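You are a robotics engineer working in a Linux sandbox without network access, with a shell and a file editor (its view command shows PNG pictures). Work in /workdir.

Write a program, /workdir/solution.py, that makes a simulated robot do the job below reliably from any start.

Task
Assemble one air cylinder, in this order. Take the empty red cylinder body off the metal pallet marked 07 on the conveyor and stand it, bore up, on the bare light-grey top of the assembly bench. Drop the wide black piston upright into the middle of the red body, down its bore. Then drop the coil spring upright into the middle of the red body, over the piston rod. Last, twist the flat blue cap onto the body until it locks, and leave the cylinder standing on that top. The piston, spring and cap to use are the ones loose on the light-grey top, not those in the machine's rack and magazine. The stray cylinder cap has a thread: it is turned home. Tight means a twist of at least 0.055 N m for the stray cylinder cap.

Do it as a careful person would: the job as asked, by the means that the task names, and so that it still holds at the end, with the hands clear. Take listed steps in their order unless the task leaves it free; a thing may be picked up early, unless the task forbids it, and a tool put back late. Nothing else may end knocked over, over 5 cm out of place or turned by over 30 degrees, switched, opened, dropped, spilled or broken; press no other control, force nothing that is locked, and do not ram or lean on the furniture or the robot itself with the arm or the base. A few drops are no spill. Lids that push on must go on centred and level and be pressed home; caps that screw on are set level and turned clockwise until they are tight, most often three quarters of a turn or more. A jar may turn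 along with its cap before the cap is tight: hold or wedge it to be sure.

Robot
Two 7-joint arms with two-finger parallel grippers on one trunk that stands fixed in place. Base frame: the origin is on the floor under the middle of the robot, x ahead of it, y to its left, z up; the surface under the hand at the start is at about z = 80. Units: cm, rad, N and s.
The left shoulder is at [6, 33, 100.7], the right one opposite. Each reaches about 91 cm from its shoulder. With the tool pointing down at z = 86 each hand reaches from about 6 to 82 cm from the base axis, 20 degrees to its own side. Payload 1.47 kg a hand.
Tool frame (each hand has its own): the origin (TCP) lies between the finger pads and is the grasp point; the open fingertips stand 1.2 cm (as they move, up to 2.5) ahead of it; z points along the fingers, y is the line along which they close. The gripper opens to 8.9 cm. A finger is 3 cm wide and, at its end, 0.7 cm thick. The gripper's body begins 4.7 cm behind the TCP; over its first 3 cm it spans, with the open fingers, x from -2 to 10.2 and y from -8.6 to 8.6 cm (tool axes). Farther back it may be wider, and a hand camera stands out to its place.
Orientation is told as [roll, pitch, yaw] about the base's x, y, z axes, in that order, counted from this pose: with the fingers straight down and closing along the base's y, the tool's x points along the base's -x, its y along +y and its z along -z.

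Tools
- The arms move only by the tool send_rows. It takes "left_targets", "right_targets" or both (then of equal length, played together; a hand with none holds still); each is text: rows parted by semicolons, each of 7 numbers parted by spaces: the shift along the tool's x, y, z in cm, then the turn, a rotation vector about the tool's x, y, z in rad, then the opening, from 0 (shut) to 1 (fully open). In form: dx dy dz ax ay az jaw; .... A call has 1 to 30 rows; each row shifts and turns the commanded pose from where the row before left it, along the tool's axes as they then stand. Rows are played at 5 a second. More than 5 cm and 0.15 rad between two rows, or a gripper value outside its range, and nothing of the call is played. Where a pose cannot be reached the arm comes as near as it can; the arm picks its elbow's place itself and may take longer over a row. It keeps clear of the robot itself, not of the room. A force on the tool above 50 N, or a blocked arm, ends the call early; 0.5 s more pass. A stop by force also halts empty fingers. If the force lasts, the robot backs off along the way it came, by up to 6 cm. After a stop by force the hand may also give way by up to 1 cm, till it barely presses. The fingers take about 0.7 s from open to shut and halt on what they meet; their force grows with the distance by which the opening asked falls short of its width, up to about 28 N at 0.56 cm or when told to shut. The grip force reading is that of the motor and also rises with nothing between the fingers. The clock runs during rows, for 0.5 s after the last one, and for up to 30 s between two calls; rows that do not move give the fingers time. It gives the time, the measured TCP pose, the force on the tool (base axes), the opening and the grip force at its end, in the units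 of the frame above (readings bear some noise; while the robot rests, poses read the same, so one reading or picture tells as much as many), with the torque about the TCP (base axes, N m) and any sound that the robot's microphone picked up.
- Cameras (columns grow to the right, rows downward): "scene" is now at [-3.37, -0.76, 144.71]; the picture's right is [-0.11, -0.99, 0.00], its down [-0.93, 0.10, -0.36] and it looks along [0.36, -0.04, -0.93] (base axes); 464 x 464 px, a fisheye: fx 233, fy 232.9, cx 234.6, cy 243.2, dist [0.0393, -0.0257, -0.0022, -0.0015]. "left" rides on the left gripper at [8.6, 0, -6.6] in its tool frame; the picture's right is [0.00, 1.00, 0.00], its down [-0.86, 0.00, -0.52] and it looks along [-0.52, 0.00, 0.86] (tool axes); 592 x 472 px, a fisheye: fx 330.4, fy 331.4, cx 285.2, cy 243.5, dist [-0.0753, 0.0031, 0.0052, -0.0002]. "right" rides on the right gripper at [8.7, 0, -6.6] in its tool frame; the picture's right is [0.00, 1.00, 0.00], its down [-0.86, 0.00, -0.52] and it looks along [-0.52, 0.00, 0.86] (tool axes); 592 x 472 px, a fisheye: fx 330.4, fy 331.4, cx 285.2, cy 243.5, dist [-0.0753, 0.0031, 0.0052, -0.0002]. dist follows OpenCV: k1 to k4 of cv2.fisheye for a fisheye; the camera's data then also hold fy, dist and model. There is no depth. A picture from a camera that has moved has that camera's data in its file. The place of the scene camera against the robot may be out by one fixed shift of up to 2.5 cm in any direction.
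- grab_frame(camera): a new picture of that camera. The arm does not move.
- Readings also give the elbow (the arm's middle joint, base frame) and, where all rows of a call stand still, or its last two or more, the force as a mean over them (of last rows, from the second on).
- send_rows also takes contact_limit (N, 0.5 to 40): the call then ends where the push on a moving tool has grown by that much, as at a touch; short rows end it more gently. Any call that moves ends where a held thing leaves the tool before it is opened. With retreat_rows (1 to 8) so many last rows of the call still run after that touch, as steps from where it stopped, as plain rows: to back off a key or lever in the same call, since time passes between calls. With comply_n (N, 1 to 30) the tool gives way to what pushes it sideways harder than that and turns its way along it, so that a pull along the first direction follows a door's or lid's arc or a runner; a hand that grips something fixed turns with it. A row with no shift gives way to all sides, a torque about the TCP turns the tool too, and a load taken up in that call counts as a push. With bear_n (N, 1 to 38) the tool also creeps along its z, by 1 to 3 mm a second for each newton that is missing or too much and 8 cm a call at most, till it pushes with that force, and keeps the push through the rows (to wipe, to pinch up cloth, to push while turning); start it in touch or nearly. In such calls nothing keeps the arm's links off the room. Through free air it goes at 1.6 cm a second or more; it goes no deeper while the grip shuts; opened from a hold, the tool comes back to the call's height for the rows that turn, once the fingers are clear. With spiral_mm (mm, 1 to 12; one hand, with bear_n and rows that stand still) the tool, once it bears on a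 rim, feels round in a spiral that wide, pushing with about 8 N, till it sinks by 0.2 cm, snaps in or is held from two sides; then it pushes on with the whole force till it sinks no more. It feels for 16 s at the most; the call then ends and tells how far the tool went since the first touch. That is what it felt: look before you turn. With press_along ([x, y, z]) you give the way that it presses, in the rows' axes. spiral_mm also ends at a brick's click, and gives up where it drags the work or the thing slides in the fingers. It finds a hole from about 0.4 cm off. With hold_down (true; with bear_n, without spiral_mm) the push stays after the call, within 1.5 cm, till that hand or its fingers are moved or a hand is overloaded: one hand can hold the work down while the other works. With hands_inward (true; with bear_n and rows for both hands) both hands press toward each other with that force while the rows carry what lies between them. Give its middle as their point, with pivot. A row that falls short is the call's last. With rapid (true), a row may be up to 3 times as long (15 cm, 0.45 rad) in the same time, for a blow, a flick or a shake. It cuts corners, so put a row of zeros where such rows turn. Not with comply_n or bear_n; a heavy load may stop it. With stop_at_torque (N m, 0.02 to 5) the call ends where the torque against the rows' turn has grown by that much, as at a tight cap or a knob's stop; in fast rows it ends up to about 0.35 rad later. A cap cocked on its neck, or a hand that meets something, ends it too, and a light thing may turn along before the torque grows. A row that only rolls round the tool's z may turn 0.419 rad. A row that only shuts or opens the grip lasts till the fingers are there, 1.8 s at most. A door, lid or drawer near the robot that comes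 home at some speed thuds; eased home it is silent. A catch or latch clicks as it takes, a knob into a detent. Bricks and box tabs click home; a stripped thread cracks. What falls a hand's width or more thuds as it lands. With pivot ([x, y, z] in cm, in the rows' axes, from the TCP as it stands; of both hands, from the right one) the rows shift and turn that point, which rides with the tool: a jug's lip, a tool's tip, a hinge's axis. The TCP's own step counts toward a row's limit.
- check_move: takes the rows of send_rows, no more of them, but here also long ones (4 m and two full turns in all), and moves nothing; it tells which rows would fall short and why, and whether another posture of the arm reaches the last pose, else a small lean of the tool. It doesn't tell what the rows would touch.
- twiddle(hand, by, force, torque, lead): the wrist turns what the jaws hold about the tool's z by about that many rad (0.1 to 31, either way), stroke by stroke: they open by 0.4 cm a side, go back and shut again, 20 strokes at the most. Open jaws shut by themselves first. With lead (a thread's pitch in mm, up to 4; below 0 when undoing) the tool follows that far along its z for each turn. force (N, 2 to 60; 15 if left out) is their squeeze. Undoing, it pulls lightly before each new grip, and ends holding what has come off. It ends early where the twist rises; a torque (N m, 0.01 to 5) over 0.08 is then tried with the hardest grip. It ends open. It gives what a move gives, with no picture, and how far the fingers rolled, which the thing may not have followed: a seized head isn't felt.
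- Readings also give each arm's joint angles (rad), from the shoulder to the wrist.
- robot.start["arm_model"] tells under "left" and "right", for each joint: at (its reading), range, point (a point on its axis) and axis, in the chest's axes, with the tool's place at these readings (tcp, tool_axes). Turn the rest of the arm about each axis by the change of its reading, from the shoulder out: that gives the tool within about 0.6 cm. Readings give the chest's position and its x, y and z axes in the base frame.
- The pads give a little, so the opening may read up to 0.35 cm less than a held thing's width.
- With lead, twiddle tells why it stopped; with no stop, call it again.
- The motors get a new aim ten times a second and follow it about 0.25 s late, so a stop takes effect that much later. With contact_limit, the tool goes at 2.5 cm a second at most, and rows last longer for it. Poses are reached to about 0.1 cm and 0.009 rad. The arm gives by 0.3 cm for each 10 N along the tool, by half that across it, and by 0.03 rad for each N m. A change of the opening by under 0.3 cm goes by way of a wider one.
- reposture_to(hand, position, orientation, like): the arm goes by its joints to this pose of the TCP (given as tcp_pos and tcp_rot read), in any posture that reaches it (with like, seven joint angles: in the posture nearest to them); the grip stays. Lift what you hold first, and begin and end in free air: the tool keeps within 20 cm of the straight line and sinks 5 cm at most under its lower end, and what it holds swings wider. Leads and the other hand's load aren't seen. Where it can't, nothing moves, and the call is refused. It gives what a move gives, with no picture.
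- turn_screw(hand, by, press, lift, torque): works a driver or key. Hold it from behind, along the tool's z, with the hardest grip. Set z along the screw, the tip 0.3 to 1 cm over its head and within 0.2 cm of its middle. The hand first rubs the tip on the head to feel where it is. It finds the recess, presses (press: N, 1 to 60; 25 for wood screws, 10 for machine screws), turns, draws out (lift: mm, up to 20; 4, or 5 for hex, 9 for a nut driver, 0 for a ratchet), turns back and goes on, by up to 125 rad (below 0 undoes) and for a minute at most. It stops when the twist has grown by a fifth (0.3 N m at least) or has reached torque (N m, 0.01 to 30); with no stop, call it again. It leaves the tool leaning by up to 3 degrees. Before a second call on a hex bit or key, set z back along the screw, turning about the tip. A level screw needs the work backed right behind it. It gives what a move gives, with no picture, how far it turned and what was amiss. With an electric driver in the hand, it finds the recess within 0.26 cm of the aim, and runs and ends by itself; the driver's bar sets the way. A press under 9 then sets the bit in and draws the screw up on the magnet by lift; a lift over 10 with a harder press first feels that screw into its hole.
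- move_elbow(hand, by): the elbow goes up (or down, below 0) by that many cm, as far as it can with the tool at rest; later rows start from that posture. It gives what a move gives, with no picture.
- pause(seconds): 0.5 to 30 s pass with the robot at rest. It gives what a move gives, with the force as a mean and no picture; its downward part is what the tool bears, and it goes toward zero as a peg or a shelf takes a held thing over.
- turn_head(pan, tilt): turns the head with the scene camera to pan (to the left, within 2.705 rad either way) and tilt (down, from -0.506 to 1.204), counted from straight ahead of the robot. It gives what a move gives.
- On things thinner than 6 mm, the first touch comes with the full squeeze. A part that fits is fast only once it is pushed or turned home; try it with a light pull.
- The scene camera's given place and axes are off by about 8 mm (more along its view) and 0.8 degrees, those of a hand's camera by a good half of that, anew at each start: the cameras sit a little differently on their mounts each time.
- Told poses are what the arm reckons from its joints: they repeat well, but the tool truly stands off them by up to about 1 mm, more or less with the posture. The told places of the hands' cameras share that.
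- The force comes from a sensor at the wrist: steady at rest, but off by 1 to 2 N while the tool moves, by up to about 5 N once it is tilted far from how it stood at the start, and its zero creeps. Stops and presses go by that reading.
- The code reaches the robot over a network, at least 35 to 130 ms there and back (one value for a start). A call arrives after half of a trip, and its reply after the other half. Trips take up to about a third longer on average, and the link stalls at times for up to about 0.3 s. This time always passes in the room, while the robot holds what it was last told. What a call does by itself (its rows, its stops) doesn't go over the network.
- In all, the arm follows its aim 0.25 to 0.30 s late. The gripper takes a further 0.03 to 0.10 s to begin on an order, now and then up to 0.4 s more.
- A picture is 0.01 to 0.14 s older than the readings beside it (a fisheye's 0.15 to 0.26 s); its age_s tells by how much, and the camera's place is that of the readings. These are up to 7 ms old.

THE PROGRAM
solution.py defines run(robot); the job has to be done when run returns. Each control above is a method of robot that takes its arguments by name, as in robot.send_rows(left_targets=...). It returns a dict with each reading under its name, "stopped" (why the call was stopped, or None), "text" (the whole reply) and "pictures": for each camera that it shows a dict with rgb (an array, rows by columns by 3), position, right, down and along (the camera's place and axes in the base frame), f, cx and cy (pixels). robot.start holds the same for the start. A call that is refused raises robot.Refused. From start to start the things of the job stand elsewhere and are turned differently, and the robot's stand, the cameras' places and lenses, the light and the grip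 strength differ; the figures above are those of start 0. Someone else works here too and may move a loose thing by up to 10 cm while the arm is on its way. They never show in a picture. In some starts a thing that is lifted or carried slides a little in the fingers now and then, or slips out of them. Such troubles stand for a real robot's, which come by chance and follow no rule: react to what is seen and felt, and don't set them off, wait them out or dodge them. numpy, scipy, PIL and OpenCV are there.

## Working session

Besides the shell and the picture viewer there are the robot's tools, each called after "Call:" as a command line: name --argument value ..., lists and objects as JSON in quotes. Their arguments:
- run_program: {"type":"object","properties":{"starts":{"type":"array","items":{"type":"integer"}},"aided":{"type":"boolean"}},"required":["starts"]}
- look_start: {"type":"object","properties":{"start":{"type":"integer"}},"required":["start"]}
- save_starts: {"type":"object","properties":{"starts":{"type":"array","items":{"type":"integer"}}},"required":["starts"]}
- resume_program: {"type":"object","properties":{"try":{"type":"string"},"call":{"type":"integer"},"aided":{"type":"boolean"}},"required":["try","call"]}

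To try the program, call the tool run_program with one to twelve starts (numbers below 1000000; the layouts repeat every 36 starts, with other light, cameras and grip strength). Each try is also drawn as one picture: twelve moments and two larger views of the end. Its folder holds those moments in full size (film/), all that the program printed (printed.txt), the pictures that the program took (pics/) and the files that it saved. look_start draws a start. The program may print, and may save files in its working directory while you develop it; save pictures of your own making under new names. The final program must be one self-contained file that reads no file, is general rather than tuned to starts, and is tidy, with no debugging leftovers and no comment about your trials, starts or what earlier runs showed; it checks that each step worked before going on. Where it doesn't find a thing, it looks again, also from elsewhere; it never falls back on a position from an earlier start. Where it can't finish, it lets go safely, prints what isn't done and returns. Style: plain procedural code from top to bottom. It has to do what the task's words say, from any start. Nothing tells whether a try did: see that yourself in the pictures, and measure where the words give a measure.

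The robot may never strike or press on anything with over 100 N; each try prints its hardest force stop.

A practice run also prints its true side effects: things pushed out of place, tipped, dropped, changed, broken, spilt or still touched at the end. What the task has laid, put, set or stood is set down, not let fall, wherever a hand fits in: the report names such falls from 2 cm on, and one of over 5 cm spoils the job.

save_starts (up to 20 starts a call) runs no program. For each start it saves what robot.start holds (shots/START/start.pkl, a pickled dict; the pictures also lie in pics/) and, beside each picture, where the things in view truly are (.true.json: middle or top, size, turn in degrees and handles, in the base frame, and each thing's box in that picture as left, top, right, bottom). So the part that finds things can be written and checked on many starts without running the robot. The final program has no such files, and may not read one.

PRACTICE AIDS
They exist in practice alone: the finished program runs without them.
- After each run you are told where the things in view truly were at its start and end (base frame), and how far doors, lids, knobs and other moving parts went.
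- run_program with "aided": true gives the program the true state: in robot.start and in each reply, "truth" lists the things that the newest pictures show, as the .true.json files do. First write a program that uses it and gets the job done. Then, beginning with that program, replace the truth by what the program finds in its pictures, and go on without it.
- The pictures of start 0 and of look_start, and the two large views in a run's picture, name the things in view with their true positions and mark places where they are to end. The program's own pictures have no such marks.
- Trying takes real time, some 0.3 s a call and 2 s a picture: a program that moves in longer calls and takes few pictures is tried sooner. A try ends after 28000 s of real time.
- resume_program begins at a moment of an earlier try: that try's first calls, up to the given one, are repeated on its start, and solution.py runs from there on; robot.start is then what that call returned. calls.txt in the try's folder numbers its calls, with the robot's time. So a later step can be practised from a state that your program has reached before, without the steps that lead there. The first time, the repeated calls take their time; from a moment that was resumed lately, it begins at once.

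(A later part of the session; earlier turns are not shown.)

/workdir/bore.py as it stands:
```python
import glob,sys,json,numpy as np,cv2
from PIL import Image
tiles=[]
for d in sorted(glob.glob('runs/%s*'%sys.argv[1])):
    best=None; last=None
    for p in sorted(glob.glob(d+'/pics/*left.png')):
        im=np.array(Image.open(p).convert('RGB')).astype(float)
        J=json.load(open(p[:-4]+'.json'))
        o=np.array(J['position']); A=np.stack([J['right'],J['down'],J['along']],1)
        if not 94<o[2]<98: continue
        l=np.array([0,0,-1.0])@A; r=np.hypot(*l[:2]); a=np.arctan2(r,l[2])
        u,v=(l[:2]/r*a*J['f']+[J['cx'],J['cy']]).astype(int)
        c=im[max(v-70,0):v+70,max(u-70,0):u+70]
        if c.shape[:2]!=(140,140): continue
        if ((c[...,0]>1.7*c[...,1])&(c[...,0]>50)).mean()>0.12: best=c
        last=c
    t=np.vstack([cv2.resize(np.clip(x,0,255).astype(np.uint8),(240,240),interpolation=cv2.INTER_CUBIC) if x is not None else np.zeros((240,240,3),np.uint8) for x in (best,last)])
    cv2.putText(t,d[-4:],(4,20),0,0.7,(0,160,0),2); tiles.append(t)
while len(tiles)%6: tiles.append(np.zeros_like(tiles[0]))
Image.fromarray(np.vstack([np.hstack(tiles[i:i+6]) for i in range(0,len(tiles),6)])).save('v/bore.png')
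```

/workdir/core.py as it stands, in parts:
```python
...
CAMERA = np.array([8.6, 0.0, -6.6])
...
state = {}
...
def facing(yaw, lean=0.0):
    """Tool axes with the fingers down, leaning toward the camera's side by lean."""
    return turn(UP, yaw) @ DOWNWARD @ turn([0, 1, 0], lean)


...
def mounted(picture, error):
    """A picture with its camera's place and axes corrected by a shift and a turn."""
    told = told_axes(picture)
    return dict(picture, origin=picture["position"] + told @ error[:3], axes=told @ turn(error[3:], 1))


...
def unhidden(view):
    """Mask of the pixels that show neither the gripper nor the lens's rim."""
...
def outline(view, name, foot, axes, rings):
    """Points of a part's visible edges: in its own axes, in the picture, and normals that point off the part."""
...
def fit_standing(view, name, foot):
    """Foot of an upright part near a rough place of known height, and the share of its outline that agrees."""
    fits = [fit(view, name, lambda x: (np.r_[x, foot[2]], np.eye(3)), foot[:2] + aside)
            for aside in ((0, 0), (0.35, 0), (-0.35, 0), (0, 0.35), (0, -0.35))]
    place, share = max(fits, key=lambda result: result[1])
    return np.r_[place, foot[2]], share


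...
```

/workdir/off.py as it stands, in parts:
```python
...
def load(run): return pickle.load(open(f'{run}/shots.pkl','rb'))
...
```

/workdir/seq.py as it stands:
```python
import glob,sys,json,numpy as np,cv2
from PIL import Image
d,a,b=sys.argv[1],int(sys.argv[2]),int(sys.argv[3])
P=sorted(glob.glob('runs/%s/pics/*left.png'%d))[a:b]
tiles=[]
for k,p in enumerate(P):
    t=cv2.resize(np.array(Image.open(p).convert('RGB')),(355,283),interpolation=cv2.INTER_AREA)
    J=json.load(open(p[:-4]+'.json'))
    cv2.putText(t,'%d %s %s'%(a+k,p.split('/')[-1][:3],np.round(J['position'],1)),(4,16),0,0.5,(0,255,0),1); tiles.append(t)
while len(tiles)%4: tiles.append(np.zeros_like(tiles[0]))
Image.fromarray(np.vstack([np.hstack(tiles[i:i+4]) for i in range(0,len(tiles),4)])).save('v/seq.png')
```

View /workdir/v/seqB.png

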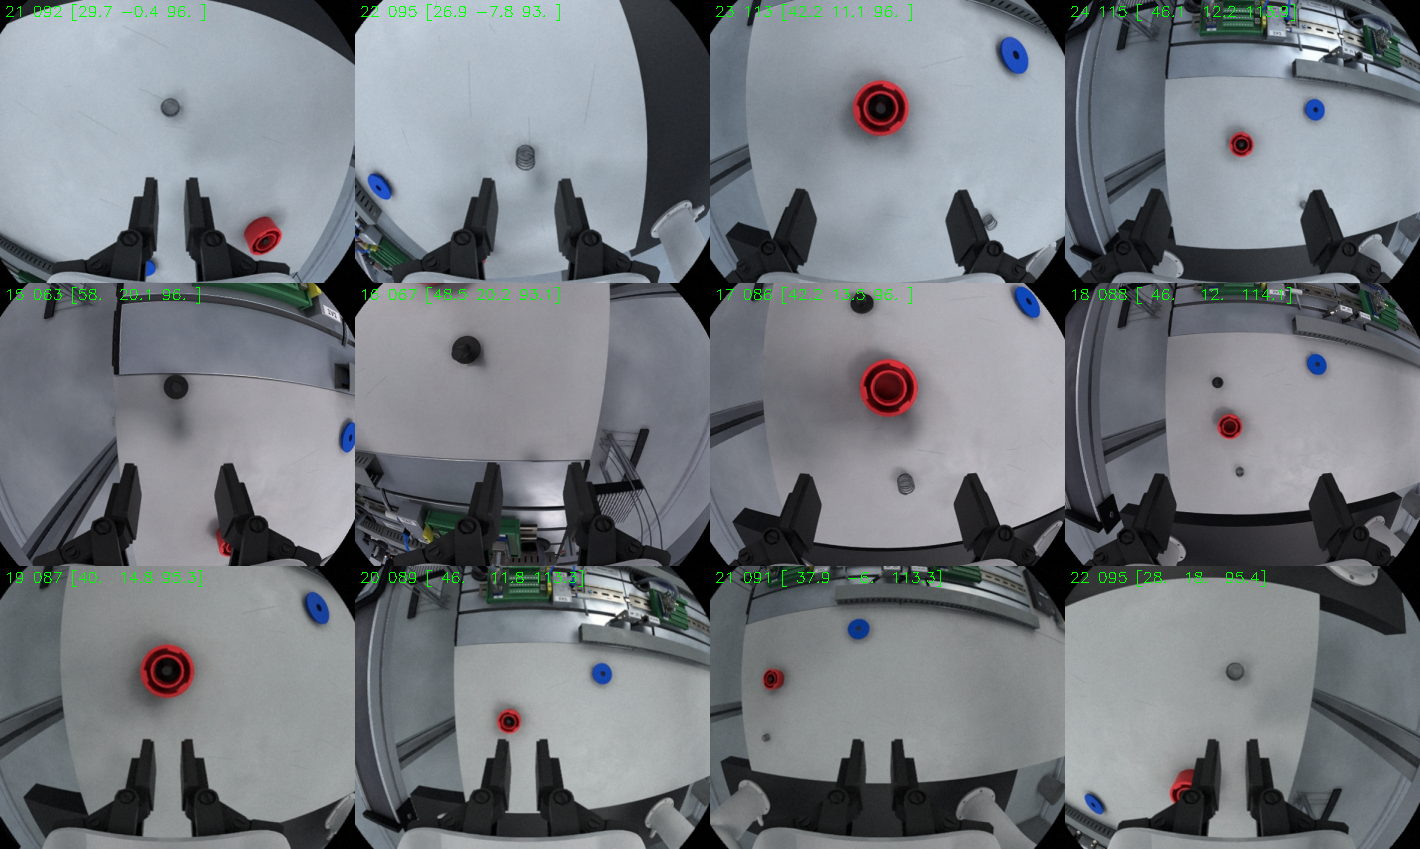

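```bash
cd /workdir && for n in piston spring cap body; do echo -n "$n: "; grep -h "^over $n" runs/02[3-9]*/log.txt runs/03[01]*/log.txt 2>/dev/null | awk '{print $NF}' | sort -n | head -14 | tr '\n' ' '; grep -h "^over $n" runs/02[3-9]*/log.txt runs/03[01]*/log.txt 2>/dev/null| wc -l; done; cat > o13.py <<'E'
import json,glob,numpy as np,cv2
from PIL import Image
exec(open('core.py').read()); exec(open('find.py').read())
def log(*a): pass
np.set_printoptions(precision=2,suppress=True)
p='runs/046_start2050/pics/067_left.png'
J=json.load(open(p[:-4]+'.json')); J={k:(np.array(v) if isinstance(v,list) else v) for k,v in J.items()}
J['rgb']=np.array(Image.open(p).convert('RGB'))
state.update(bench=80.0,reply={'left_finger_gap':4.1})
v=mounted(J,np.zeros(6))
A=facing(0.0); v['tool']=(J['position']-A@CAMERA,A); v['free']=unhidden(v)
print(v['tool'])
for dx in (-.3,0,.3):
    f,s=fit_standing(v,'piston',np.array([57.9+dx,20.2,80])); print(f,s,len(outline(v,'piston',f,np.eye(3),True)[0]))
print(fit_standing(v,'piston',np.array([51.3,16.3,80])))
E
python3 o13.py
```

```text
piston: 0.22 0.24 0.5 0.62 0.92 0.93 0.98 1.0 1.0 1.0 1.0 1.0 1.0 1.0 47
spring: 0.0 0.0 0.21 0.64 0.9 0.91 0.91 0.91 0.92 0.93 0.93 0.95 0.95 0.98 47
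cap: 0.99 1.0 1.0 1.0 1.0 1.0 1.0 1.0 1.0 1.0 1.0 1.0 1.0 1.0 36
body: 0.89 0.9 0.92 0.93 0.93 0.93 0.93 0.94 0.94 0.94 10
(array([57.12, 20.19, 86.5 ]), array([[-1.,  0.,  0.],
       [ 0.,  1.,  0.],
       [ 0.,  0., -1.]]))
[58.05 20.22 80.  ] 0.34782608695652173 46
[58.39 20.37 80.  ] 0.46808510638297873 47
[58.9  20.26 80.  ] 0.4666666666666667 45
(array([51.17, 16.45, 80.  ]), np.float64(0.3617021276595745))
```

Call:
run_program --starts '[7200,7203,7206,7209,7212,7215,7218,7221,7222,7213,7207,7201]'

```text
start 7200: the program ran to its end; ended at 208 s after 137 calls; force stops 0; side effects: none; picture: runs/047_start7200/film.png
truly, at the start (base frame, cm): wide-bore cylinder body middle [64.8, 36.5, 98.1], turned -78.0 degrees; bench top top [36.5, -37.3, 80.0], turned -90.0 degrees; wide piston middle [49.5, 2.5, 81.0], turned -52.0 degrees; coil spring middle [45.6, -6.7, 80.7], turned 93.0 degrees; stray cylinder cap middle [48.5, -2.3, 80.4], turned -90.0 degrees
truly, at the end (base frame, cm): wide-bore cylinder body middle [42.5, 7.4, 81.2], turned -101.0 degrees; bench top top [36.5, -37.3, 80.0], turned -90.0 degrees; wide piston middle [42.5, 7.4, 81.3], turned -65.0 degrees; stray cylinder cap middle [42.5, 7.4, 82.5], turned -11.0 degrees; gauge lever middle [60.6, -47.3, 94.0], turned to -0.0 degrees (shut 0.0, open 55.0); right plug front thumb screw middle [63.4, -18.8, 86.0], turned to 0.0 degrees (shut 0.0, open 270.0); right signal plug middle [65.7, -18.8, 85.1], turned -90.0 degrees; gauge zero key middle [66.0, -51.7, 96.1], slid to -0.0 (shut 0.0, open 0.3); right signal cable middle [69.1, -16.1, 86.2]; right plug rear thumb screw middle [68.0, -18.8, 86.0], turned to 0.0 degrees (shut 0.0, open 270.0)
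truly, parts that move: gauge lever turns from 0 (shut) to 55 (open) degrees: -0 at the start, -0 to -0 on the way, -0 at the end; left plug front thumb screw turns from 0 (shut) to 270 (open) degrees: 0 at the start, 0 to 0 on the way, 0 at the end; left plug rear thumb screw turns from 0 (shut) to 270 (open) degrees: 0 at the start, 0 to 0 on the way, 0 at the end; right plug front thumb screw turns from 0 (shut) to 270 (open) degrees: 0 at the start, 0 to 0 on the way, 0 at the end; right plug rear thumb screw turns from 0 (shut) to 270 (open) degrees: 0 at the start, 0 to 0 on the way, 0 at the end; spring shuttle slides from 0 (shut) to 76 (open) mm: 0 at the start, 0 to 0 on the way, 0 at the end; left clamp knob turns from 0 (shut) to 90 (open) degrees: 0 at the start, 0 to 0 on the way, 0 at the end; stopper pin slides from 0 (shut) to 17 (open) mm: 0 at the start, 0 to 0 on the way, 0 at the end
The cylinder is assembled.

start 7203: the program ran to its end; ended at 234 s after 155 calls; force stops 0; side effects: none; picture: runs/047_start7203/film.png
truly, at the start (base frame, cm): wide-bore cylinder body middle [64.8, 36.5, 98.1], turned -78.0 degrees; bench top top [36.5, -37.3, 80.0], turned -90.0 degrees; wide piston middle [47.0, 22.6, 81.0], turned 34.0 degrees; coil spring middle [30.1, 15.1, 80.7], turned -122.0 degrees; workpiece pallet middle [70.5, 39.8, 95.4], turned -90.0 degrees; stray cylinder cap middle [48.5, -2.3, 80.4], turned -90.0 degrees; right plug front thumb screw middle [63.4, -18.8, 86.0], turned to 0.0 degrees (shut 0.0, open 270.0)
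truly, at the end (base frame, cm): bench top top [36.5, -37.3, 80.0], turned -90.0 degrees; wide piston middle [42.4, 6.3, 81.3], turned 84.0 degrees; stray cylinder cap middle [42.4, 6.3, 82.5], turned -11.0 degrees; gauge lever middle [60.6, -47.3, 94.0], turned to -0.0 degrees (shut 0.0, open 55.0); right plug front thumb screw middle [63.4, -18.8, 86.0], turned to 0.0 degrees (shut 0.0, open 270.0); right signal plug middle [65.7, -18.8, 85.1], turned -90.0 degrees; right signal cable middle [69.1, -16.1, 86.2]; gauge zero key middle [66.0, -51.7, 96.1], slid to -0.0 (shut 0.0, open 0.3); right plug rear thumb screw middle [68.0, -18.8, 86.0], turned to 0.0 degrees (shut 0.0, open 270.0)
truly, parts that move: right plug front thumb screw turns from 0 (shut) to 270 (open) degrees: 0 at the start, 0 to 0 on the way, 0 at the end; gauge lever turns from 0 (shut) to 55 (open) degrees: -0 at the start, -0 to -0 on the way, -0 at the end; left plug front thumb screw turns from 0 (shut) to 270 (open) degrees: 0 at the start, 0 to 0 on the way, 0 at the end; left plug rear thumb screw turns from 0 (shut) to 270 (open) degrees: 0 at the start, 0 to 0 on the way, 0 at the end; right plug rear thumb screw turns from 0 (shut) to 270 (open) degrees: 0 at the start, 0 to 0 on the way, 0 at the end; spring shuttle slides from 0 (shut) to 76 (open) mm: 0 at the start, 0 to 0 on the way, 0 at the end; stopper pin slides from 0 (shut) to 17 (open) mm: 0 at the start, 0 to 0 on the way, 0 at the end; left clamp knob turns from 0 (shut) to 90 (open) degrees: 0 at the start, 0 to 0 on the way, 0 at the end
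While dropping the piston in: the piston has been moved.
The cylinder is assembled.

start 7206: the program ran to its end; ended at 196 s after 134 calls; force stops 0; side effects: none; picture: runs/047_start7206/film.png
truly, at the start (base frame, cm): wide-bore cylinder body middle [69.8, 36.5, 98.1], turned -78.0 degrees; bench top top [41.5, -37.3, 80.0], turned -90.0 degrees; wide piston middle [51.5, 17.3, 81.0], turned -173.0 degrees; coil spring middle [48.1, 19.0, 80.7], turned 134.0 degrees; stray cylinder cap middle [53.5, -2.3, 80.4], turned -90.0 degrees
truly, at the end (base frame, cm): wide-bore cylinder body middle [42.7, 11.4, 81.2], turned -102.0 degrees; bench top top [41.5, -37.3, 80.0], turned -90.0 degrees; wide piston middle [42.7, 11.4, 81.3], turned -132.0 degrees; stray cylinder cap middle [42.7, 11.4, 82.5], turned -12.0 degrees; left signal plug middle [70.7, 16.7, 85.1], turned -90.0 degrees; left signal cable middle [74.0, 20.1, 85.8]; gauge lever middle [65.6, -47.3, 94.0], turned to -0.0 degrees (shut 0.0, open 55.0)
truly, parts that move: gauge lever turns from 0 (shut) to 55 (open) degrees: -0 at the start, -0 to -0 on the way, -0 at the end; left plug front thumb screw turns from 0 (shut) to 270 (open) degrees: 0 at the start, 0 to 0 on the way, 0 at the end; left plug rear thumb screw turns from 0 (shut) to 270 (open) degrees: 0 at the start, 0 to 0 on the way, 0 at the end; right plug front thumb screw turns from 0 (shut) to 270 (open) degrees: 0 at the start, 0 to 0 on the way, 0 at the end; right plug rear thumb screw turns from 0 (shut) to 270 (open) degrees: 0 at the start, 0 to 0 on the way, 0 at the end; spring shuttle slides from 0 (shut) to 76 (open) mm: 0 at the start, 0 to 0 on the way, 0 at the end; left clamp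 knob turns from 0 (shut) to 90 (open) degrees: 0 at the start, 0 to 0 on the way, 0 at the end; coupler strap slides from 0 (shut) to 8 (open) mm: 0 at the start, 0 to 0 on the way, 0 at the end
The cylinder is assembled.

start 7209: the program ran to its end; ended at 190 s after 133 calls; force stops 0; side effects: none; picture: runs/047_start7209/film.png
truly, at the start (base frame, cm): wide-bore cylinder body middle [64.8, 36.5, 98.1], turned -78.0 degrees; bench top top [36.5, -37.3, 80.0], turned -90.0 degrees; wide piston middle [37.9, -7.9, 81.0], turned -57.0 degrees; coil spring middle [31.5, -2.5, 80.7], turned 86.0 degrees; stray cylinder cap middle [48.5, -2.3, 80.4], turned -90.0 degrees; right signal plug middle [65.7, -18.8, 85.1], turned -90.0 degrees; right signal cable middle [69.1, -16.1, 86.2]
truly, at the end (base frame, cm): wide-bore cylinder body middle [42.2, 12.7, 81.2], turned -100.0 degrees; bench top top [36.5, -37.3, 80.0], turned -90.0 degrees; wide piston middle [42.2, 12.6, 81.3], turned -96.0 degrees; stray cylinder cap middle [42.2, 12.7, 82.5], turned -136.0 degrees; left signal plug middle [65.7, 16.7, 85.1], turned -90.0 degrees; left signal cable middle [69.0, 20.1, 85.8]; gauge lever middle [60.6, -47.3, 94.0], turned to -0.0 degrees (shut 0.0, open 55.0); gauge zero key middle [66.0, -51.7, 96.1], slid to -0.0 (shut 0.0, open 0.3); workpiece pallet middle [70.5, 39.8, 95.4], turned -90.0 degrees; right plug front thumb screw middle [63.4, -18.8, 86.0], turned to 0.0 degrees (shut 0.0, open 270.0)
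truly, parts that move: gauge lever turns from 0 (shut) to 55 (open) degrees: -0 at the start, -0 to -0 on the way, -0 at the end; left plug front thumb screw turns from 0 (shut) to 270 (open) degrees: 0 at the start, 0 to 0 on the way, 0 at the end; left plug rear thumb screw turns from 0 (shut) to 270 (open) degrees: 0 at the start, 0 to 0 on the way, 0 at the end; right plug front thumb screw turns from 0 (shut) to 270 (open) degrees: 0 at the start, 0 to 0 on the way, 0 at the end; right plug rear thumb screw turns from 0 (shut) to 270 (open) degrees: 0 at the start, 0 to 0 on the way, 0 at the end; spring shuttle slides from 0 (shut) to 76 (open) mm: 0 at the start, 0 to 0 on the way, 0 at the end; right clamp knob turns from 0 (shut) to 90 (open) degrees: 0 at the start, 0 to 0 on the way, 0 at the end; left clamp knob turns from 0 (shut) to 90 (open) degrees: 0 at the start, 0 to 0 on the way, 0 at the end
The cylinder is assembled.

start 7212: the program ran to its end; ended at 205 s after 138 calls; force stops 0; side effects: none; picture: runs/047_start7212/film.png
truly, at the start (base frame, cm): wide-bore cylinder body middle [64.8, 36.5, 98.1], turned -78.0 degrees; bench top top [36.5, -37.3, 80.0], turned -90.0 degrees; wide piston middle [27.1, 19.8, 81.0], turned 72.0 degrees; coil spring middle [37.1, -10.9, 80.7], turned 53.0 degrees; stray cylinder cap middle [48.5, -2.3, 80.4], turned -90.0 degrees
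truly, at the end (base frame, cm): wide-bore cylinder body middle [42.0, 10.9, 81.2], turned -103.0 degrees; bench top top [36.5, -37.3, 80.0], turned -90.0 degrees; wide piston middle [42.0, 10.8, 81.3], turned 59.0 degrees; stray cylinder cap middle [42.0, 10.9, 82.5], turned 0.0 degrees; gauge lever middle [60.6, -47.3, 94.0], turned to -0.0 degrees (shut 0.0, open 55.0); gauge zero key middle [66.0, -51.7, 96.1], slid to -0.0 (shut 0.0, open 0.3); right plug front thumb screw middle [63.4, -18.8, 86.0], turned to 0.0 degrees (shut 0.0, open 270.0)
truly, parts that move: gauge lever turns from 0 (shut) to 55 (open) degrees: -0 at the start, -0 to -0 on the way, -0 at the end; left plug front thumb screw turns from 0 (shut) to 270 (open) degrees: 0 at the start, 0 to 0 on the way, 0 at the end; left plug rear thumb screw turns from 0 (shut) to 270 (open) degrees: 0 at the start, 0 to 0 on the way, 0 at the end; right plug front thumb screw turns from 0 (shut) to 270 (open) degrees: 0 at the start, 0 to 0 on the way, 0 at the end; right plug rear thumb screw turns from 0 (shut) to 270 (open) degrees: 0 at the start, 0 to 0 on the way, 0 at the end; spring shuttle slides from 0 (shut) to 76 (open) mm: 0 at the start, 0 to 0 on the way, 0 at the end; left clamp knob turns from 0 (shut) to 90 (open) degrees: 0 at the start, 0 to 0 on the way, 0 at the end; stopper pin slides from 0 (shut) to 17 (open) mm: 0 at the start, 0 to 0 on the way, 0 at the end
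The cylinder is assembled.

start 7215: the program ran to its end; ended at 239 s after 161 calls; force stops 0; side effects: none; picture: runs/047_start7215/film.png
truly, at the start (base frame, cm): wide-bore cylinder body middle [64.8, 36.5, 98.1], turned -78.0 degrees; bench top top [36.5, -37.3, 80.0], turned -90.0 degrees; wide piston middle [52.9, -7.2, 81.0], turned -65.0 degrees; coil spring middle [30.0, 23.0, 80.7], turned -173.0 degrees; stray cylinder cap middle [48.5, -2.3, 80.4], turned -90.0 degrees; right signal plug middle [65.7, -18.8, 85.1], turned -90.0 degrees; left signal plug middle [65.7, 16.7, 85.1], turned -90.0 degrees; right signal cable middle [69.1, -16.1, 86.2]
truly, at the end (base frame, cm): wide-bore cylinder body middle [42.1, 11.6, 81.2], turned -102.0 degrees; bench top top [36.5, -37.3, 80.0], turned -90.0 degrees; wide piston middle [42.1, 11.7, 81.3], turned -21.0 degrees; stray cylinder cap middle [42.1, 11.6, 82.5], turned -127.0 degrees; left signal plug middle [65.7, 16.7, 85.1], turned -90.0 degrees; gauge lever middle [60.6, -47.3, 94.0], turned to -0.0 degrees (shut 0.0, open 55.0); gauge zero key middle [66.0, -51.7, 96.1], slid to -0.0 (shut 0.0, open 0.3); right plug front thumb screw middle [63.4, -18.8, 86.0], turned to 0.0 degrees (shut 0.0, open 270.0); workpiece pallet middle [70.5, 39.8, 95.4], turned -90.0 degrees
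truly, parts that move: gauge lever turns from 0 (shut) to 55 (open) degrees: -0 at the start, -0 to -0 on the way, -0 at the end; gauge zero key slides from 0 (shut) to 3 (open) mm: -0 at the start, -0 to -0 on the way, -0 at the end; left plug front thumb screw turns from 0 (shut) to 270 (open) degrees: 0 at the start, 0 to 0 on the way, 0 at the end; left plug rear thumb screw turns from 0 (shut) to 270 (open) degrees: 0 at the start, 0 to 0 on the way, 0 at the end; right plug front thumb screw turns from 0 (shut) to 270 (open) degrees: 0 at the start, 0 to 0 on the way, 0 at the end; right plug rear thumb screw turns from 0 (shut) to 270 (open) degrees: 0 at the start, 0 to 0 on the way, 0 at the end; spring shuttle slides from 0 (shut) to 76 (open) mm: 0 at the start, 0 to 0 on the way, 0 at the end; left clamp knob turns from 0 (shut) to 90 (open) degrees: 0 at the start, 0 to 0 on the way, 0 at the end
While dropping the piston in: the fingers did not reach the bench beside the piston.
The cylinder is assembled.

start 7218: the program ran to its end; ended at 228 s after 151 calls; force stops 0; side effects: none; picture: runs/047_start7218/film.png
truly, at the start (base frame, cm): wide-bore cylinder body middle [64.8, 36.5, 98.1], turned -78.0 degrees; bench top top [36.5, -37.3, 80.0], turned -90.0 degrees; wide piston middle [51.5, 22.5, 81.0], turned -35.0 degrees; coil spring middle [54.4, 4.9, 80.7], turned 124.0 degrees; stray cylinder cap middle [48.5, -2.3, 80.4], turned -90.0 degrees; right plug front thumb screw middle [63.4, -18.8, 86.0], turned to 0.0 degrees (shut 0.0, open 270.0)
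truly, at the end (base frame, cm): wide-bore cylinder body middle [42.2, 7.5, 81.2], turned -101.0 degrees; bench top top [36.5, -37.3, 80.0], turned -90.0 degrees; wide piston middle [42.2, 7.5, 81.3], turned -70.0 degrees; stray cylinder cap middle [42.2, 7.5, 82.5], turned 2.0 degrees; gauge lever middle [60.6, -47.3, 94.0], turned to -0.0 degrees (shut 0.0, open 55.0); right plug front thumb screw middle [63.4, -18.8, 86.0], turned to 0.0 degrees (shut 0.0, open 270.0); gauge zero key middle [66.0, -51.7, 96.1], slid to -0.0 (shut 0.0, open 0.3); right signal plug middle [65.7, -18.8, 85.1], turned -90.0 degrees; right signal cable middle [69.1, -16.1, 86.2]; right plug rear thumb screw middle [68.0, -18.8, 86.0], turned to 0.0 degrees (shut 0.0, open 270.0)
truly, parts that move: right plug front thumb screw turns from 0 (shut) to 270 (open) degrees: 0 at the start, 0 to 0 on the way, 0 at the end; gauge lever turns from 0 (shut) to 55 (open) degrees: -0 at the start, -0 to -0 on the way, -0 at the end; left plug front thumb screw turns from 0 (shut) to 270 (open) degrees: 0 at the start, 0 to 0 on the way, 0 at the end; left plug rear thumb screw turns from 0 (shut) to 270 (open) degrees: 0 at the start, 0 to 0 on the way, 0 at the end; right plug rear thumb screw turns from 0 (shut) to 270 (open) degrees: 0 at the start, 0 to 0 on the way, 0 at the end; spring shuttle slides from 0 (shut) to 76 (open) mm: 0 at the start, 0 to 0 on the way, 0 at the end; left clamp knob turns from 0 (shut) to 90 (open) degrees: 0 at the start, 0 to 0 on the way, 0 at the end; stopper pin slides from 0 (shut) to 17 (open) mm: 0 at the start, 0 to 0 on the way, 0 at the end
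While dropping the piston in: the piston has been moved.
The cylinder is assembled.

start 7221: the program ran to its end; ended at 195 s after 136 calls; force stops 0; side effects: none; picture: runs/047_start7221/film.png
truly, at the start (base frame, cm): wide-bore cylinder body middle [64.8, 36.5, 98.1], turned -78.0 degrees; bench top top [36.5, -37.3, 80.0], turned -90.0 degrees; wide piston middle [44.3, 2.7, 81.0], turned 138.0 degrees; coil spring middle [50.0, -8.6, 80.7], turned 73.0 degrees; stray cylinder cap middle [48.5, -2.3, 80.4], turned -90.0 degrees
truly, at the end (base frame, cm): bench top top [36.5, -37.3, 80.0], turned -90.0 degrees; wide piston middle [42.8, 11.0, 81.3], turned 111.0 degrees; stray cylinder cap middle [42.7, 11.0, 82.5], turned -127.0 degrees; gauge lever middle [60.6, -47.3, 94.0], turned to -0.0 degrees (shut 0.0, open 55.0); gauge zero key middle [66.0, -51.7, 96.1], slid to -0.0 (shut 0.0, open 0.3); right plug front thumb screw middle [63.4, -18.8, 86.0], turned to 0.0 degrees (shut 0.0, open 270.0); right signal plug middle [65.7, -18.8, 85.1], turned -90.0 degrees
truly, parts that move: gauge lever turns from 0 (shut) to 55 (open) degrees: -0 at the start, -0 to -0 on the way, -0 at the end; left plug front thumb screw turns from 0 (shut) to 270 (open) degrees: 0 at the start, 0 to 0 on the way, 0 at the end; left plug rear thumb screw turns from 0 (shut) to 270 (open) degrees: 0 at the start, 0 to 0 on the way, 0 at the end; right plug front thumb screw turns from 0 (shut) to 270 (open) degrees: 0 at the start, 0 to 0 on the way, 0 at the end; right plug rear thumb screw turns from 0 (shut) to 270 (open) degrees: 0 at the start, 0 to 0 on the way, 0 at the end; spring shuttle slides from 0 (shut) to 76 (open)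 mm: 0 at the start, 0 to 0 on the way, 0 at the end; stopper pin slides from 0 (shut) to 17 (open) mm: 0 at the start, 0 to 0 on the way, 0 at the end; left clamp knob turns from 0 (shut) to 90 (open) degrees: 0 at the start, 0 to 0 on the way, 0 at the end
The cylinder is assembled.

start 7222: the program ran to its end; ended at 240 s after 159 calls; force stops 0; side effects: none; picture: runs/047_start7222/film.png
truly, at the start (base frame, cm): wide-bore cylinder body middle [69.8, 36.5, 98.1], turned -78.0 degrees; bench top top [41.5, -37.3, 80.0], turned -90.0 degrees; wide piston middle [45.9, 0.4, 81.0], turned 74.0 degrees; coil spring middle [40.8, 4.4, 80.7], turned 146.0 degrees; stray cylinder cap middle [53.5, -2.3, 80.4], turned -90.0 degrees
truly, at the end (base frame, cm): wide-bore cylinder body middle [32.9, -2.5, 81.2], turned -40.0 degrees; bench top top [41.5, -37.3, 80.0], turned -90.0 degrees; wide piston middle [32.9, -2.5, 81.3], turned 44.0 degrees; stray cylinder cap middle [32.9, -2.5, 82.5], turned -13.0 degrees; gauge lever middle [65.6, -47.3, 94.0], turned to -0.0 degrees (shut 0.0, open 55.0)
truly, parts that move: gauge lever turns from 0 (shut) to 55 (open) degrees: -0 at the start, -0 to -0 on the way, -0 at the end; left plug front thumb screw turns from 0 (shut) to 270 (open) degrees: 0 at the start, 0 to 0 on the way, 0 at the end; left plug rear thumb screw turns from 0 (shut) to 270 (open) degrees: 0 at the start, 0 to 0 on the way, 0 at the end; right plug front thumb screw turns from 0 (shut) to 270 (open) degrees: 0 at the start, 0 to 0 on the way, 0 at the end; right plug rear thumb screw turns from 0 (shut) to 270 (open) degrees: 0 at the start, 0 to 0 on the way, 0 at the end; spring shuttle slides from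 0 (shut) to 76 (open) mm: 0 at the start, 0 to 0 on the way, 0 at the end; right clamp knob turns from 0 (shut) to 90 (open) degrees: 0 at the start, 0 to 0 on the way, 0 at the end; left clamp knob turns from 0 (shut) to 90 (open) degrees: 0 at the start, 0 to 0 on the way, 0 at the end
While standing the body on the bench: the body is not in the fingers.
The cylinder is assembled.

start 7213: the program ran to its end; ended at 259 s after 174 calls; force stops 0; side effects: none; picture: runs/047_start7213/film.png
truly, at the start (base frame, cm): wide-bore cylinder body middle [69.8, 36.5, 98.1], turned -78.0 degrees; bench top top [41.5, -37.3, 80.0], turned -90.0 degrees; wide piston middle [49.4, 8.5, 81.0], turned 55.0 degrees; coil spring middle [37.0, 10.9, 80.7], turned 21.0 degrees; stray cylinder cap middle [53.5, -2.3, 80.4], turned -90.0 degrees
truly, at the end (base frame, cm): wide-bore cylinder body middle [42.7, 3.1, 81.2], turned -101.0 degrees; bench top top [41.5, -37.3, 80.0], turned -90.0 degrees; wide piston middle [42.7, 3.1, 81.3], turned 9.0 degrees; stray cylinder cap middle [42.7, 3.1, 82.5], turned -126.0 degrees; right plug front thumb screw middle [68.4, -18.8, 86.0], turned to 0.0 degrees (shut 0.0, open 270.0); gauge lever middle [65.6, -47.3, 94.0], turned to -0.0 degrees (shut 0.0, open 55.0); right signal plug middle [70.7, -18.8, 85.1], turned -90.0 degrees
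truly, parts that move: gauge lever turns from 0 (shut) to 55 (open) degrees: -0 at the start, -0 to -0 on the way, -0 at the end; left plug front thumb screw turns from 0 (shut) to 270 (open) degrees: 0 at the start, 0 to 0 on the way, 0 at the end; left plug rear thumb screw turns from 0 (shut) to 270 (open) degrees: 0 at the start, 0 to 0 on the way, 0 at the end; right plug front thumb screw turns from 0 (shut) to 270 (open) degrees: 0 at the start, 0 to 0 on the way, 0 at the end; right plug rear thumb screw turns from 0 (shut) to 270 (open) degrees: 0 at the start, 0 to 0 on the way, 0 at the end; spring shuttle slides from 0 (shut) to 76 (open) mm: 0 at the start, 0 to 0 on the way, 0 at the end; left clamp knob turns from 0 (shut) to 90 (open) degrees: 0 at the start, 0 to 0 on the way, 0 at the end; coupler strap slides from 0 (shut) to 8 (open) mm: 0 at the start, 0 to 0 on the way, 0 at the end
While dropping the piston in: the piston is not in the fingers.
While dropping the piston in: the piston lay loose on the body.
The cylinder is assembled.

start 7207: the program ran to its end; ended at 192 s after 134 calls; force stops 0; side effects: none; picture: runs/047_start7207/film.png
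truly, at the start (base frame, cm): wide-bore cylinder body middle [64.8, 36.5, 98.1], turned -78.0 degrees; bench top top [36.5, -37.3, 80.0], turned -90.0 degrees; wide piston middle [47.2, 9.3, 81.0], turned -89.0 degrees; coil spring middle [52.2, 3.5, 80.7], turned -81.0 degrees; stray cylinder cap middle [48.5, -2.3, 80.4], turned -90.0 degrees; right plug front thumb screw middle [63.4, -18.8, 86.0], turned to 0.0 degrees (shut 0.0, open 270.0); right signal plug middle [65.7, -18.8, 85.1], turned -90.0 degrees; right signal cable middle [69.1, -16.1, 86.2]
truly, at the end (base frame, cm): wide-bore cylinder body middle [40.5, 14.0, 81.2], turned -101.0 degrees; bench top top [36.5, -37.3, 80.0], turned -90.0 degrees; wide piston middle [40.5, 14.0, 81.3], turned -99.0 degrees; stray cylinder cap middle [40.5, 14.0, 82.5], turned -12.0 degrees; left signal plug middle [65.7, 16.7, 85.1], turned -90.0 degrees; gauge lever middle [60.6, -47.3, 94.0], turned to -0.0 degrees (shut 0.0, open 55.0); left signal cable middle [69.0, 20.1, 85.8]; gauge zero key middle [66.0, -51.7, 96.1], slid to -0.0 (shut 0.0, open 0.3); workpiece pallet middle [70.5, 39.8, 95.4], turned -90.0 degrees
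truly, parts that move: right plug front thumb screw turns from 0 (shut) to 270 (open) degrees: 0 at the start, 0 to 0 on the way, 0 at the end; gauge lever turns from 0 (shut) to 55 (open) degrees: -0 at the start, -0 to -0 on the way, -0 at the end; left plug front thumb screw turns from 0 (shut) to 270 (open) degrees: 0 at the start, 0 to 0 on the way, 0 at the end; left plug rear thumb screw turns from 0 (shut) to 270 (open) degrees: 0 at the start, 0 to 0 on the way, 0 at the end; right plug rear thumb screw turns from 0 (shut) to 270 (open) degrees: 0 at the start, 0 to 0 on the way, 0 at the end; spring shuttle slides from 0 (shut) to 76 (open) mm: 0 at the start, 0 to 0 on the way, 0 at the end; stopper pin slides from 0 (shut) to 17 (open) mm: 0 at the start, 0 to 0 on the way, 0 at the end; left clamp knob turns from 0 (shut) to 90 (open) degrees: 0 at the start, 0 to 0 on the way, 0 at the end
The cylinder is assembled.

start 7201: the program ran to its end; ended at 213 s after 141 calls; force stops 0; side effects: none; picture: runs/047_start7201/film.png
truly, at the start (base frame, cm): wide-bore cylinder body middle [64.8, 36.5, 98.1], turned -78.0 degrees; bench top top [36.5, -37.3, 80.0], turned -90.0 degrees; wide piston middle [43.9, 11.2, 81.0], turned 154.0 degrees; coil spring middle [39.8, -14.1, 80.7], turned 161.0 degrees
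truly, at the end (base frame, cm): bench top top [36.5, -37.3, 80.0], turned -90.0 degrees; wide piston middle [42.3, 3.1, 81.3], turned 122.0 degrees; stray cylinder cap middle [42.3, 3.1, 82.5], turned -23.0 degrees; right plug front thumb screw middle [63.4, -18.8, 86.0], turned to 0.0 degrees (shut 0.0, open 270.0); gauge lever middle [60.6, -47.3, 94.0], turned to -0.0 degrees (shut 0.0, open 55.0); right signal plug middle [65.7, -18.8, 85.1], turned -90.0 degrees; right signal cable middle [69.1, -16.1, 86.2]; right plug rear thumb screw middle [68.0, -18.8, 86.0], turned to 0.0 degrees (shut 0.0, open 270.0); gauge zero key middle [66.0, -51.7, 96.1], slid to -0.0 (shut 0.0, open 0.3)
truly, parts that move: gauge lever turns from 0 (shut) to 55 (open) degrees: -0 at the start, -0 to -0 on the way, -0 at the end; right plug front thumb screw turns from 0 (shut) to 270 (open) degrees: 0 at the start, 0 to 0 on the way, 0 at the end; left plug front thumb screw turns from 0 (shut) to 270 (open) degrees: 0 at the start, 0 to 0 on the way, 0 at the end; left plug rear thumb screw turns from 0 (shut) to 270 (open) degrees: 0 at the start, 0 to 0 on the way, 0 at the end; right plug rear thumb screw turns from 0 (shut) to 270 (open) degrees: 0 at the start, 0 to 0 on the way, 0 at the end; spring shuttle slides from 0 (shut) to 76 (open) mm: 0 at the start, 0 to 0 on the way, 0 at the end; stopper pin slides from 0 (shut) to 17 (open) mm: 0 at the start, 0 to 0 on the way, 0 at the end; left clamp knob turns from 0 (shut) to 90 (open) degrees: 0 at the start, 0 to 0 on the way, 0 at the end
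The cylinder is assembled.
```

```bash
cd /workdir && python3 bore.py 047; python3 seq.py 047_start7213 16 20; cp v/seq.png v/a.png; python3 seq.py 047_start7215 15 19; cp v/seq.png v/b.png; python3 seq.py 047_start7222 10 14; cp v/seq.png v/c.png; python3 -c "
from PIL import Image; import numpy as np
Image.fromarray(np.vstack([np.array(Image.open('v/%s.png'%k)) for k in 'abc'])).save('v/seqB.png')"; cmp solution.py final_v2.py && cmp solution.py runs/047_start7201/solution.py && echo same; grep -n "#" solution.py | cut -c1-130
```

```text
same
17:# Each part as coaxial cylinders (radius, bottom, top) over its foot. "cylinder" is the cap on the body.
25:# Edges on the body's top (radius, height, 1 where the red lies inside the edge).
27:# Height at which a part shows in a view from above.
29:# Width in the fingers, opening on the way down, height of the fingertips, places along the fingers' width.
36:# Ways to lie after a fall: the axis's angle from upright, and a point on the axis (over the foot, over the bench).
50:# ---------------------------------------------------------------- the arm
148:# ---------------------------------------------------------------- the camera
215:# ---------------------------------------------------------------- fitting outlines
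268:        # Of the coil's many edges the outermost strong one is its outline.
317:# ---------------------------------------------------------------- finding things
562:# ---------------------------------------------------------------- handling parts
768:# ---------------------------------------------------------------- the steps
```

View /workdir/v/bore.png

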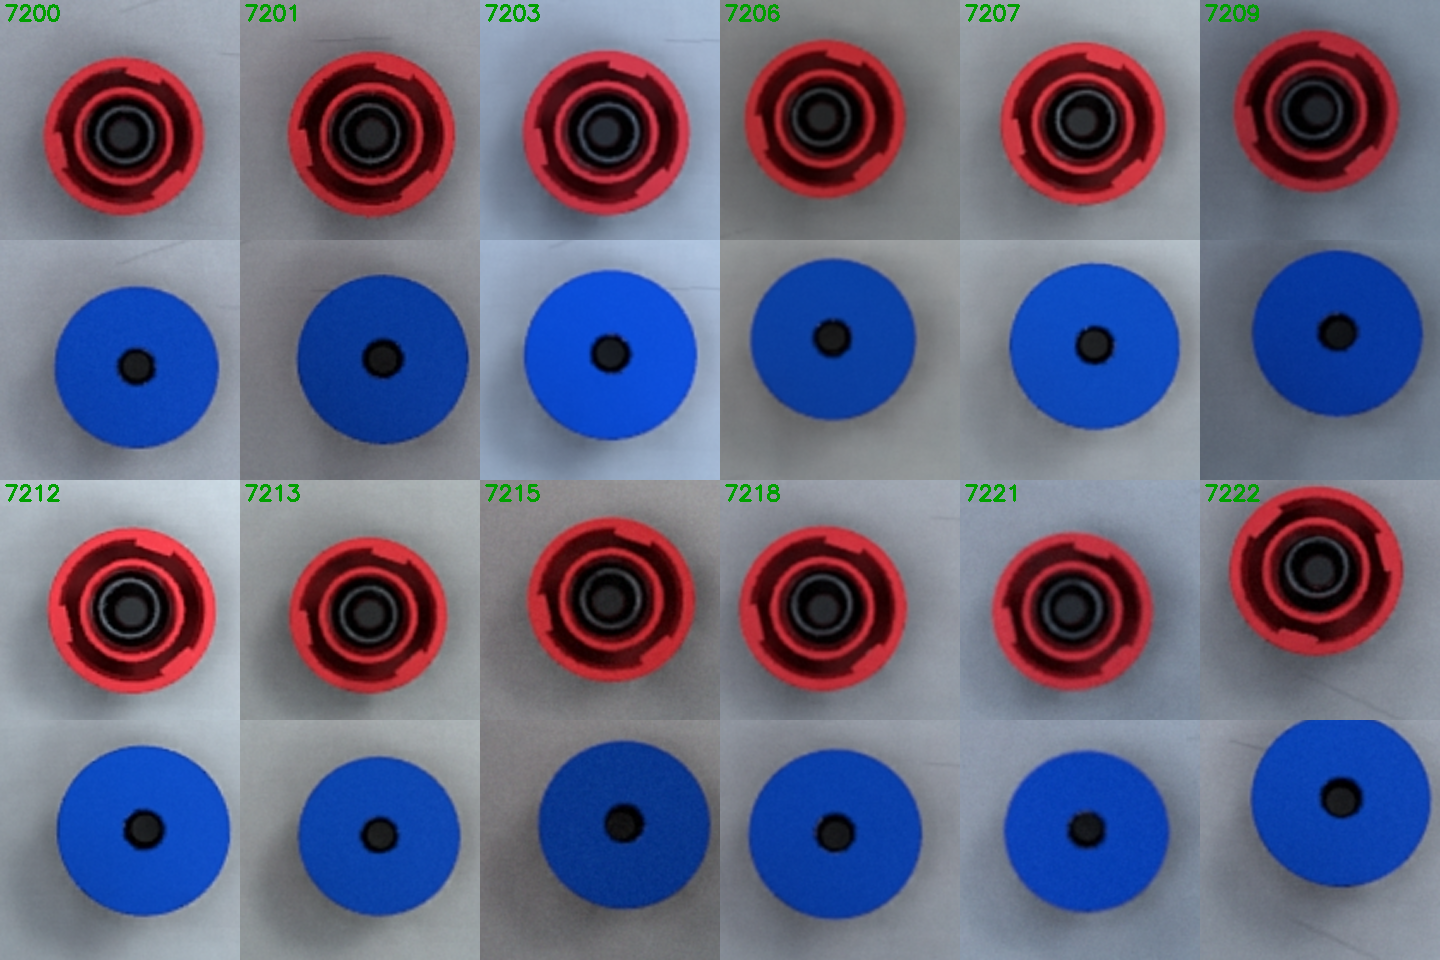

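View /workdir/v/seqB.png

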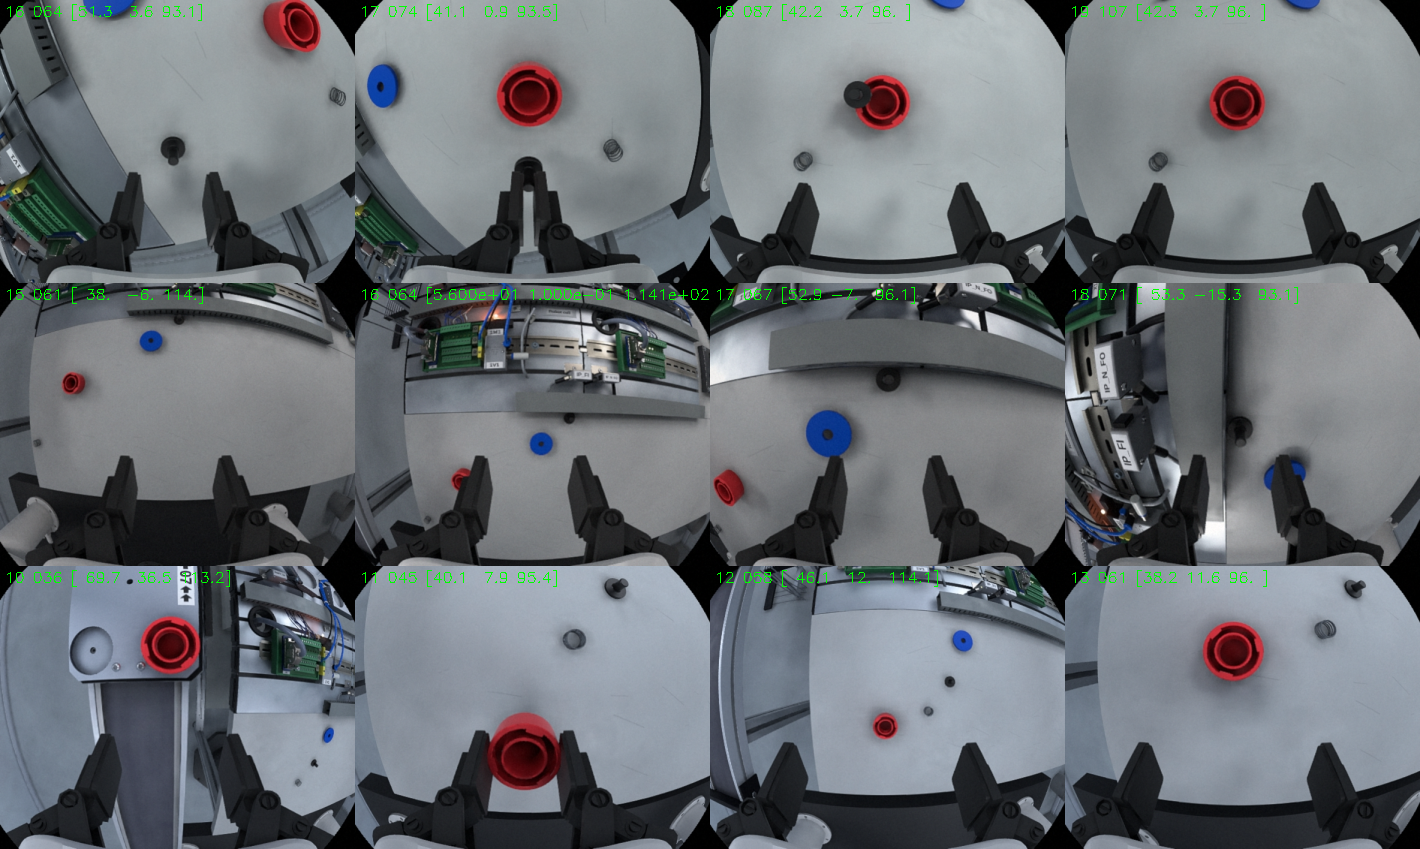

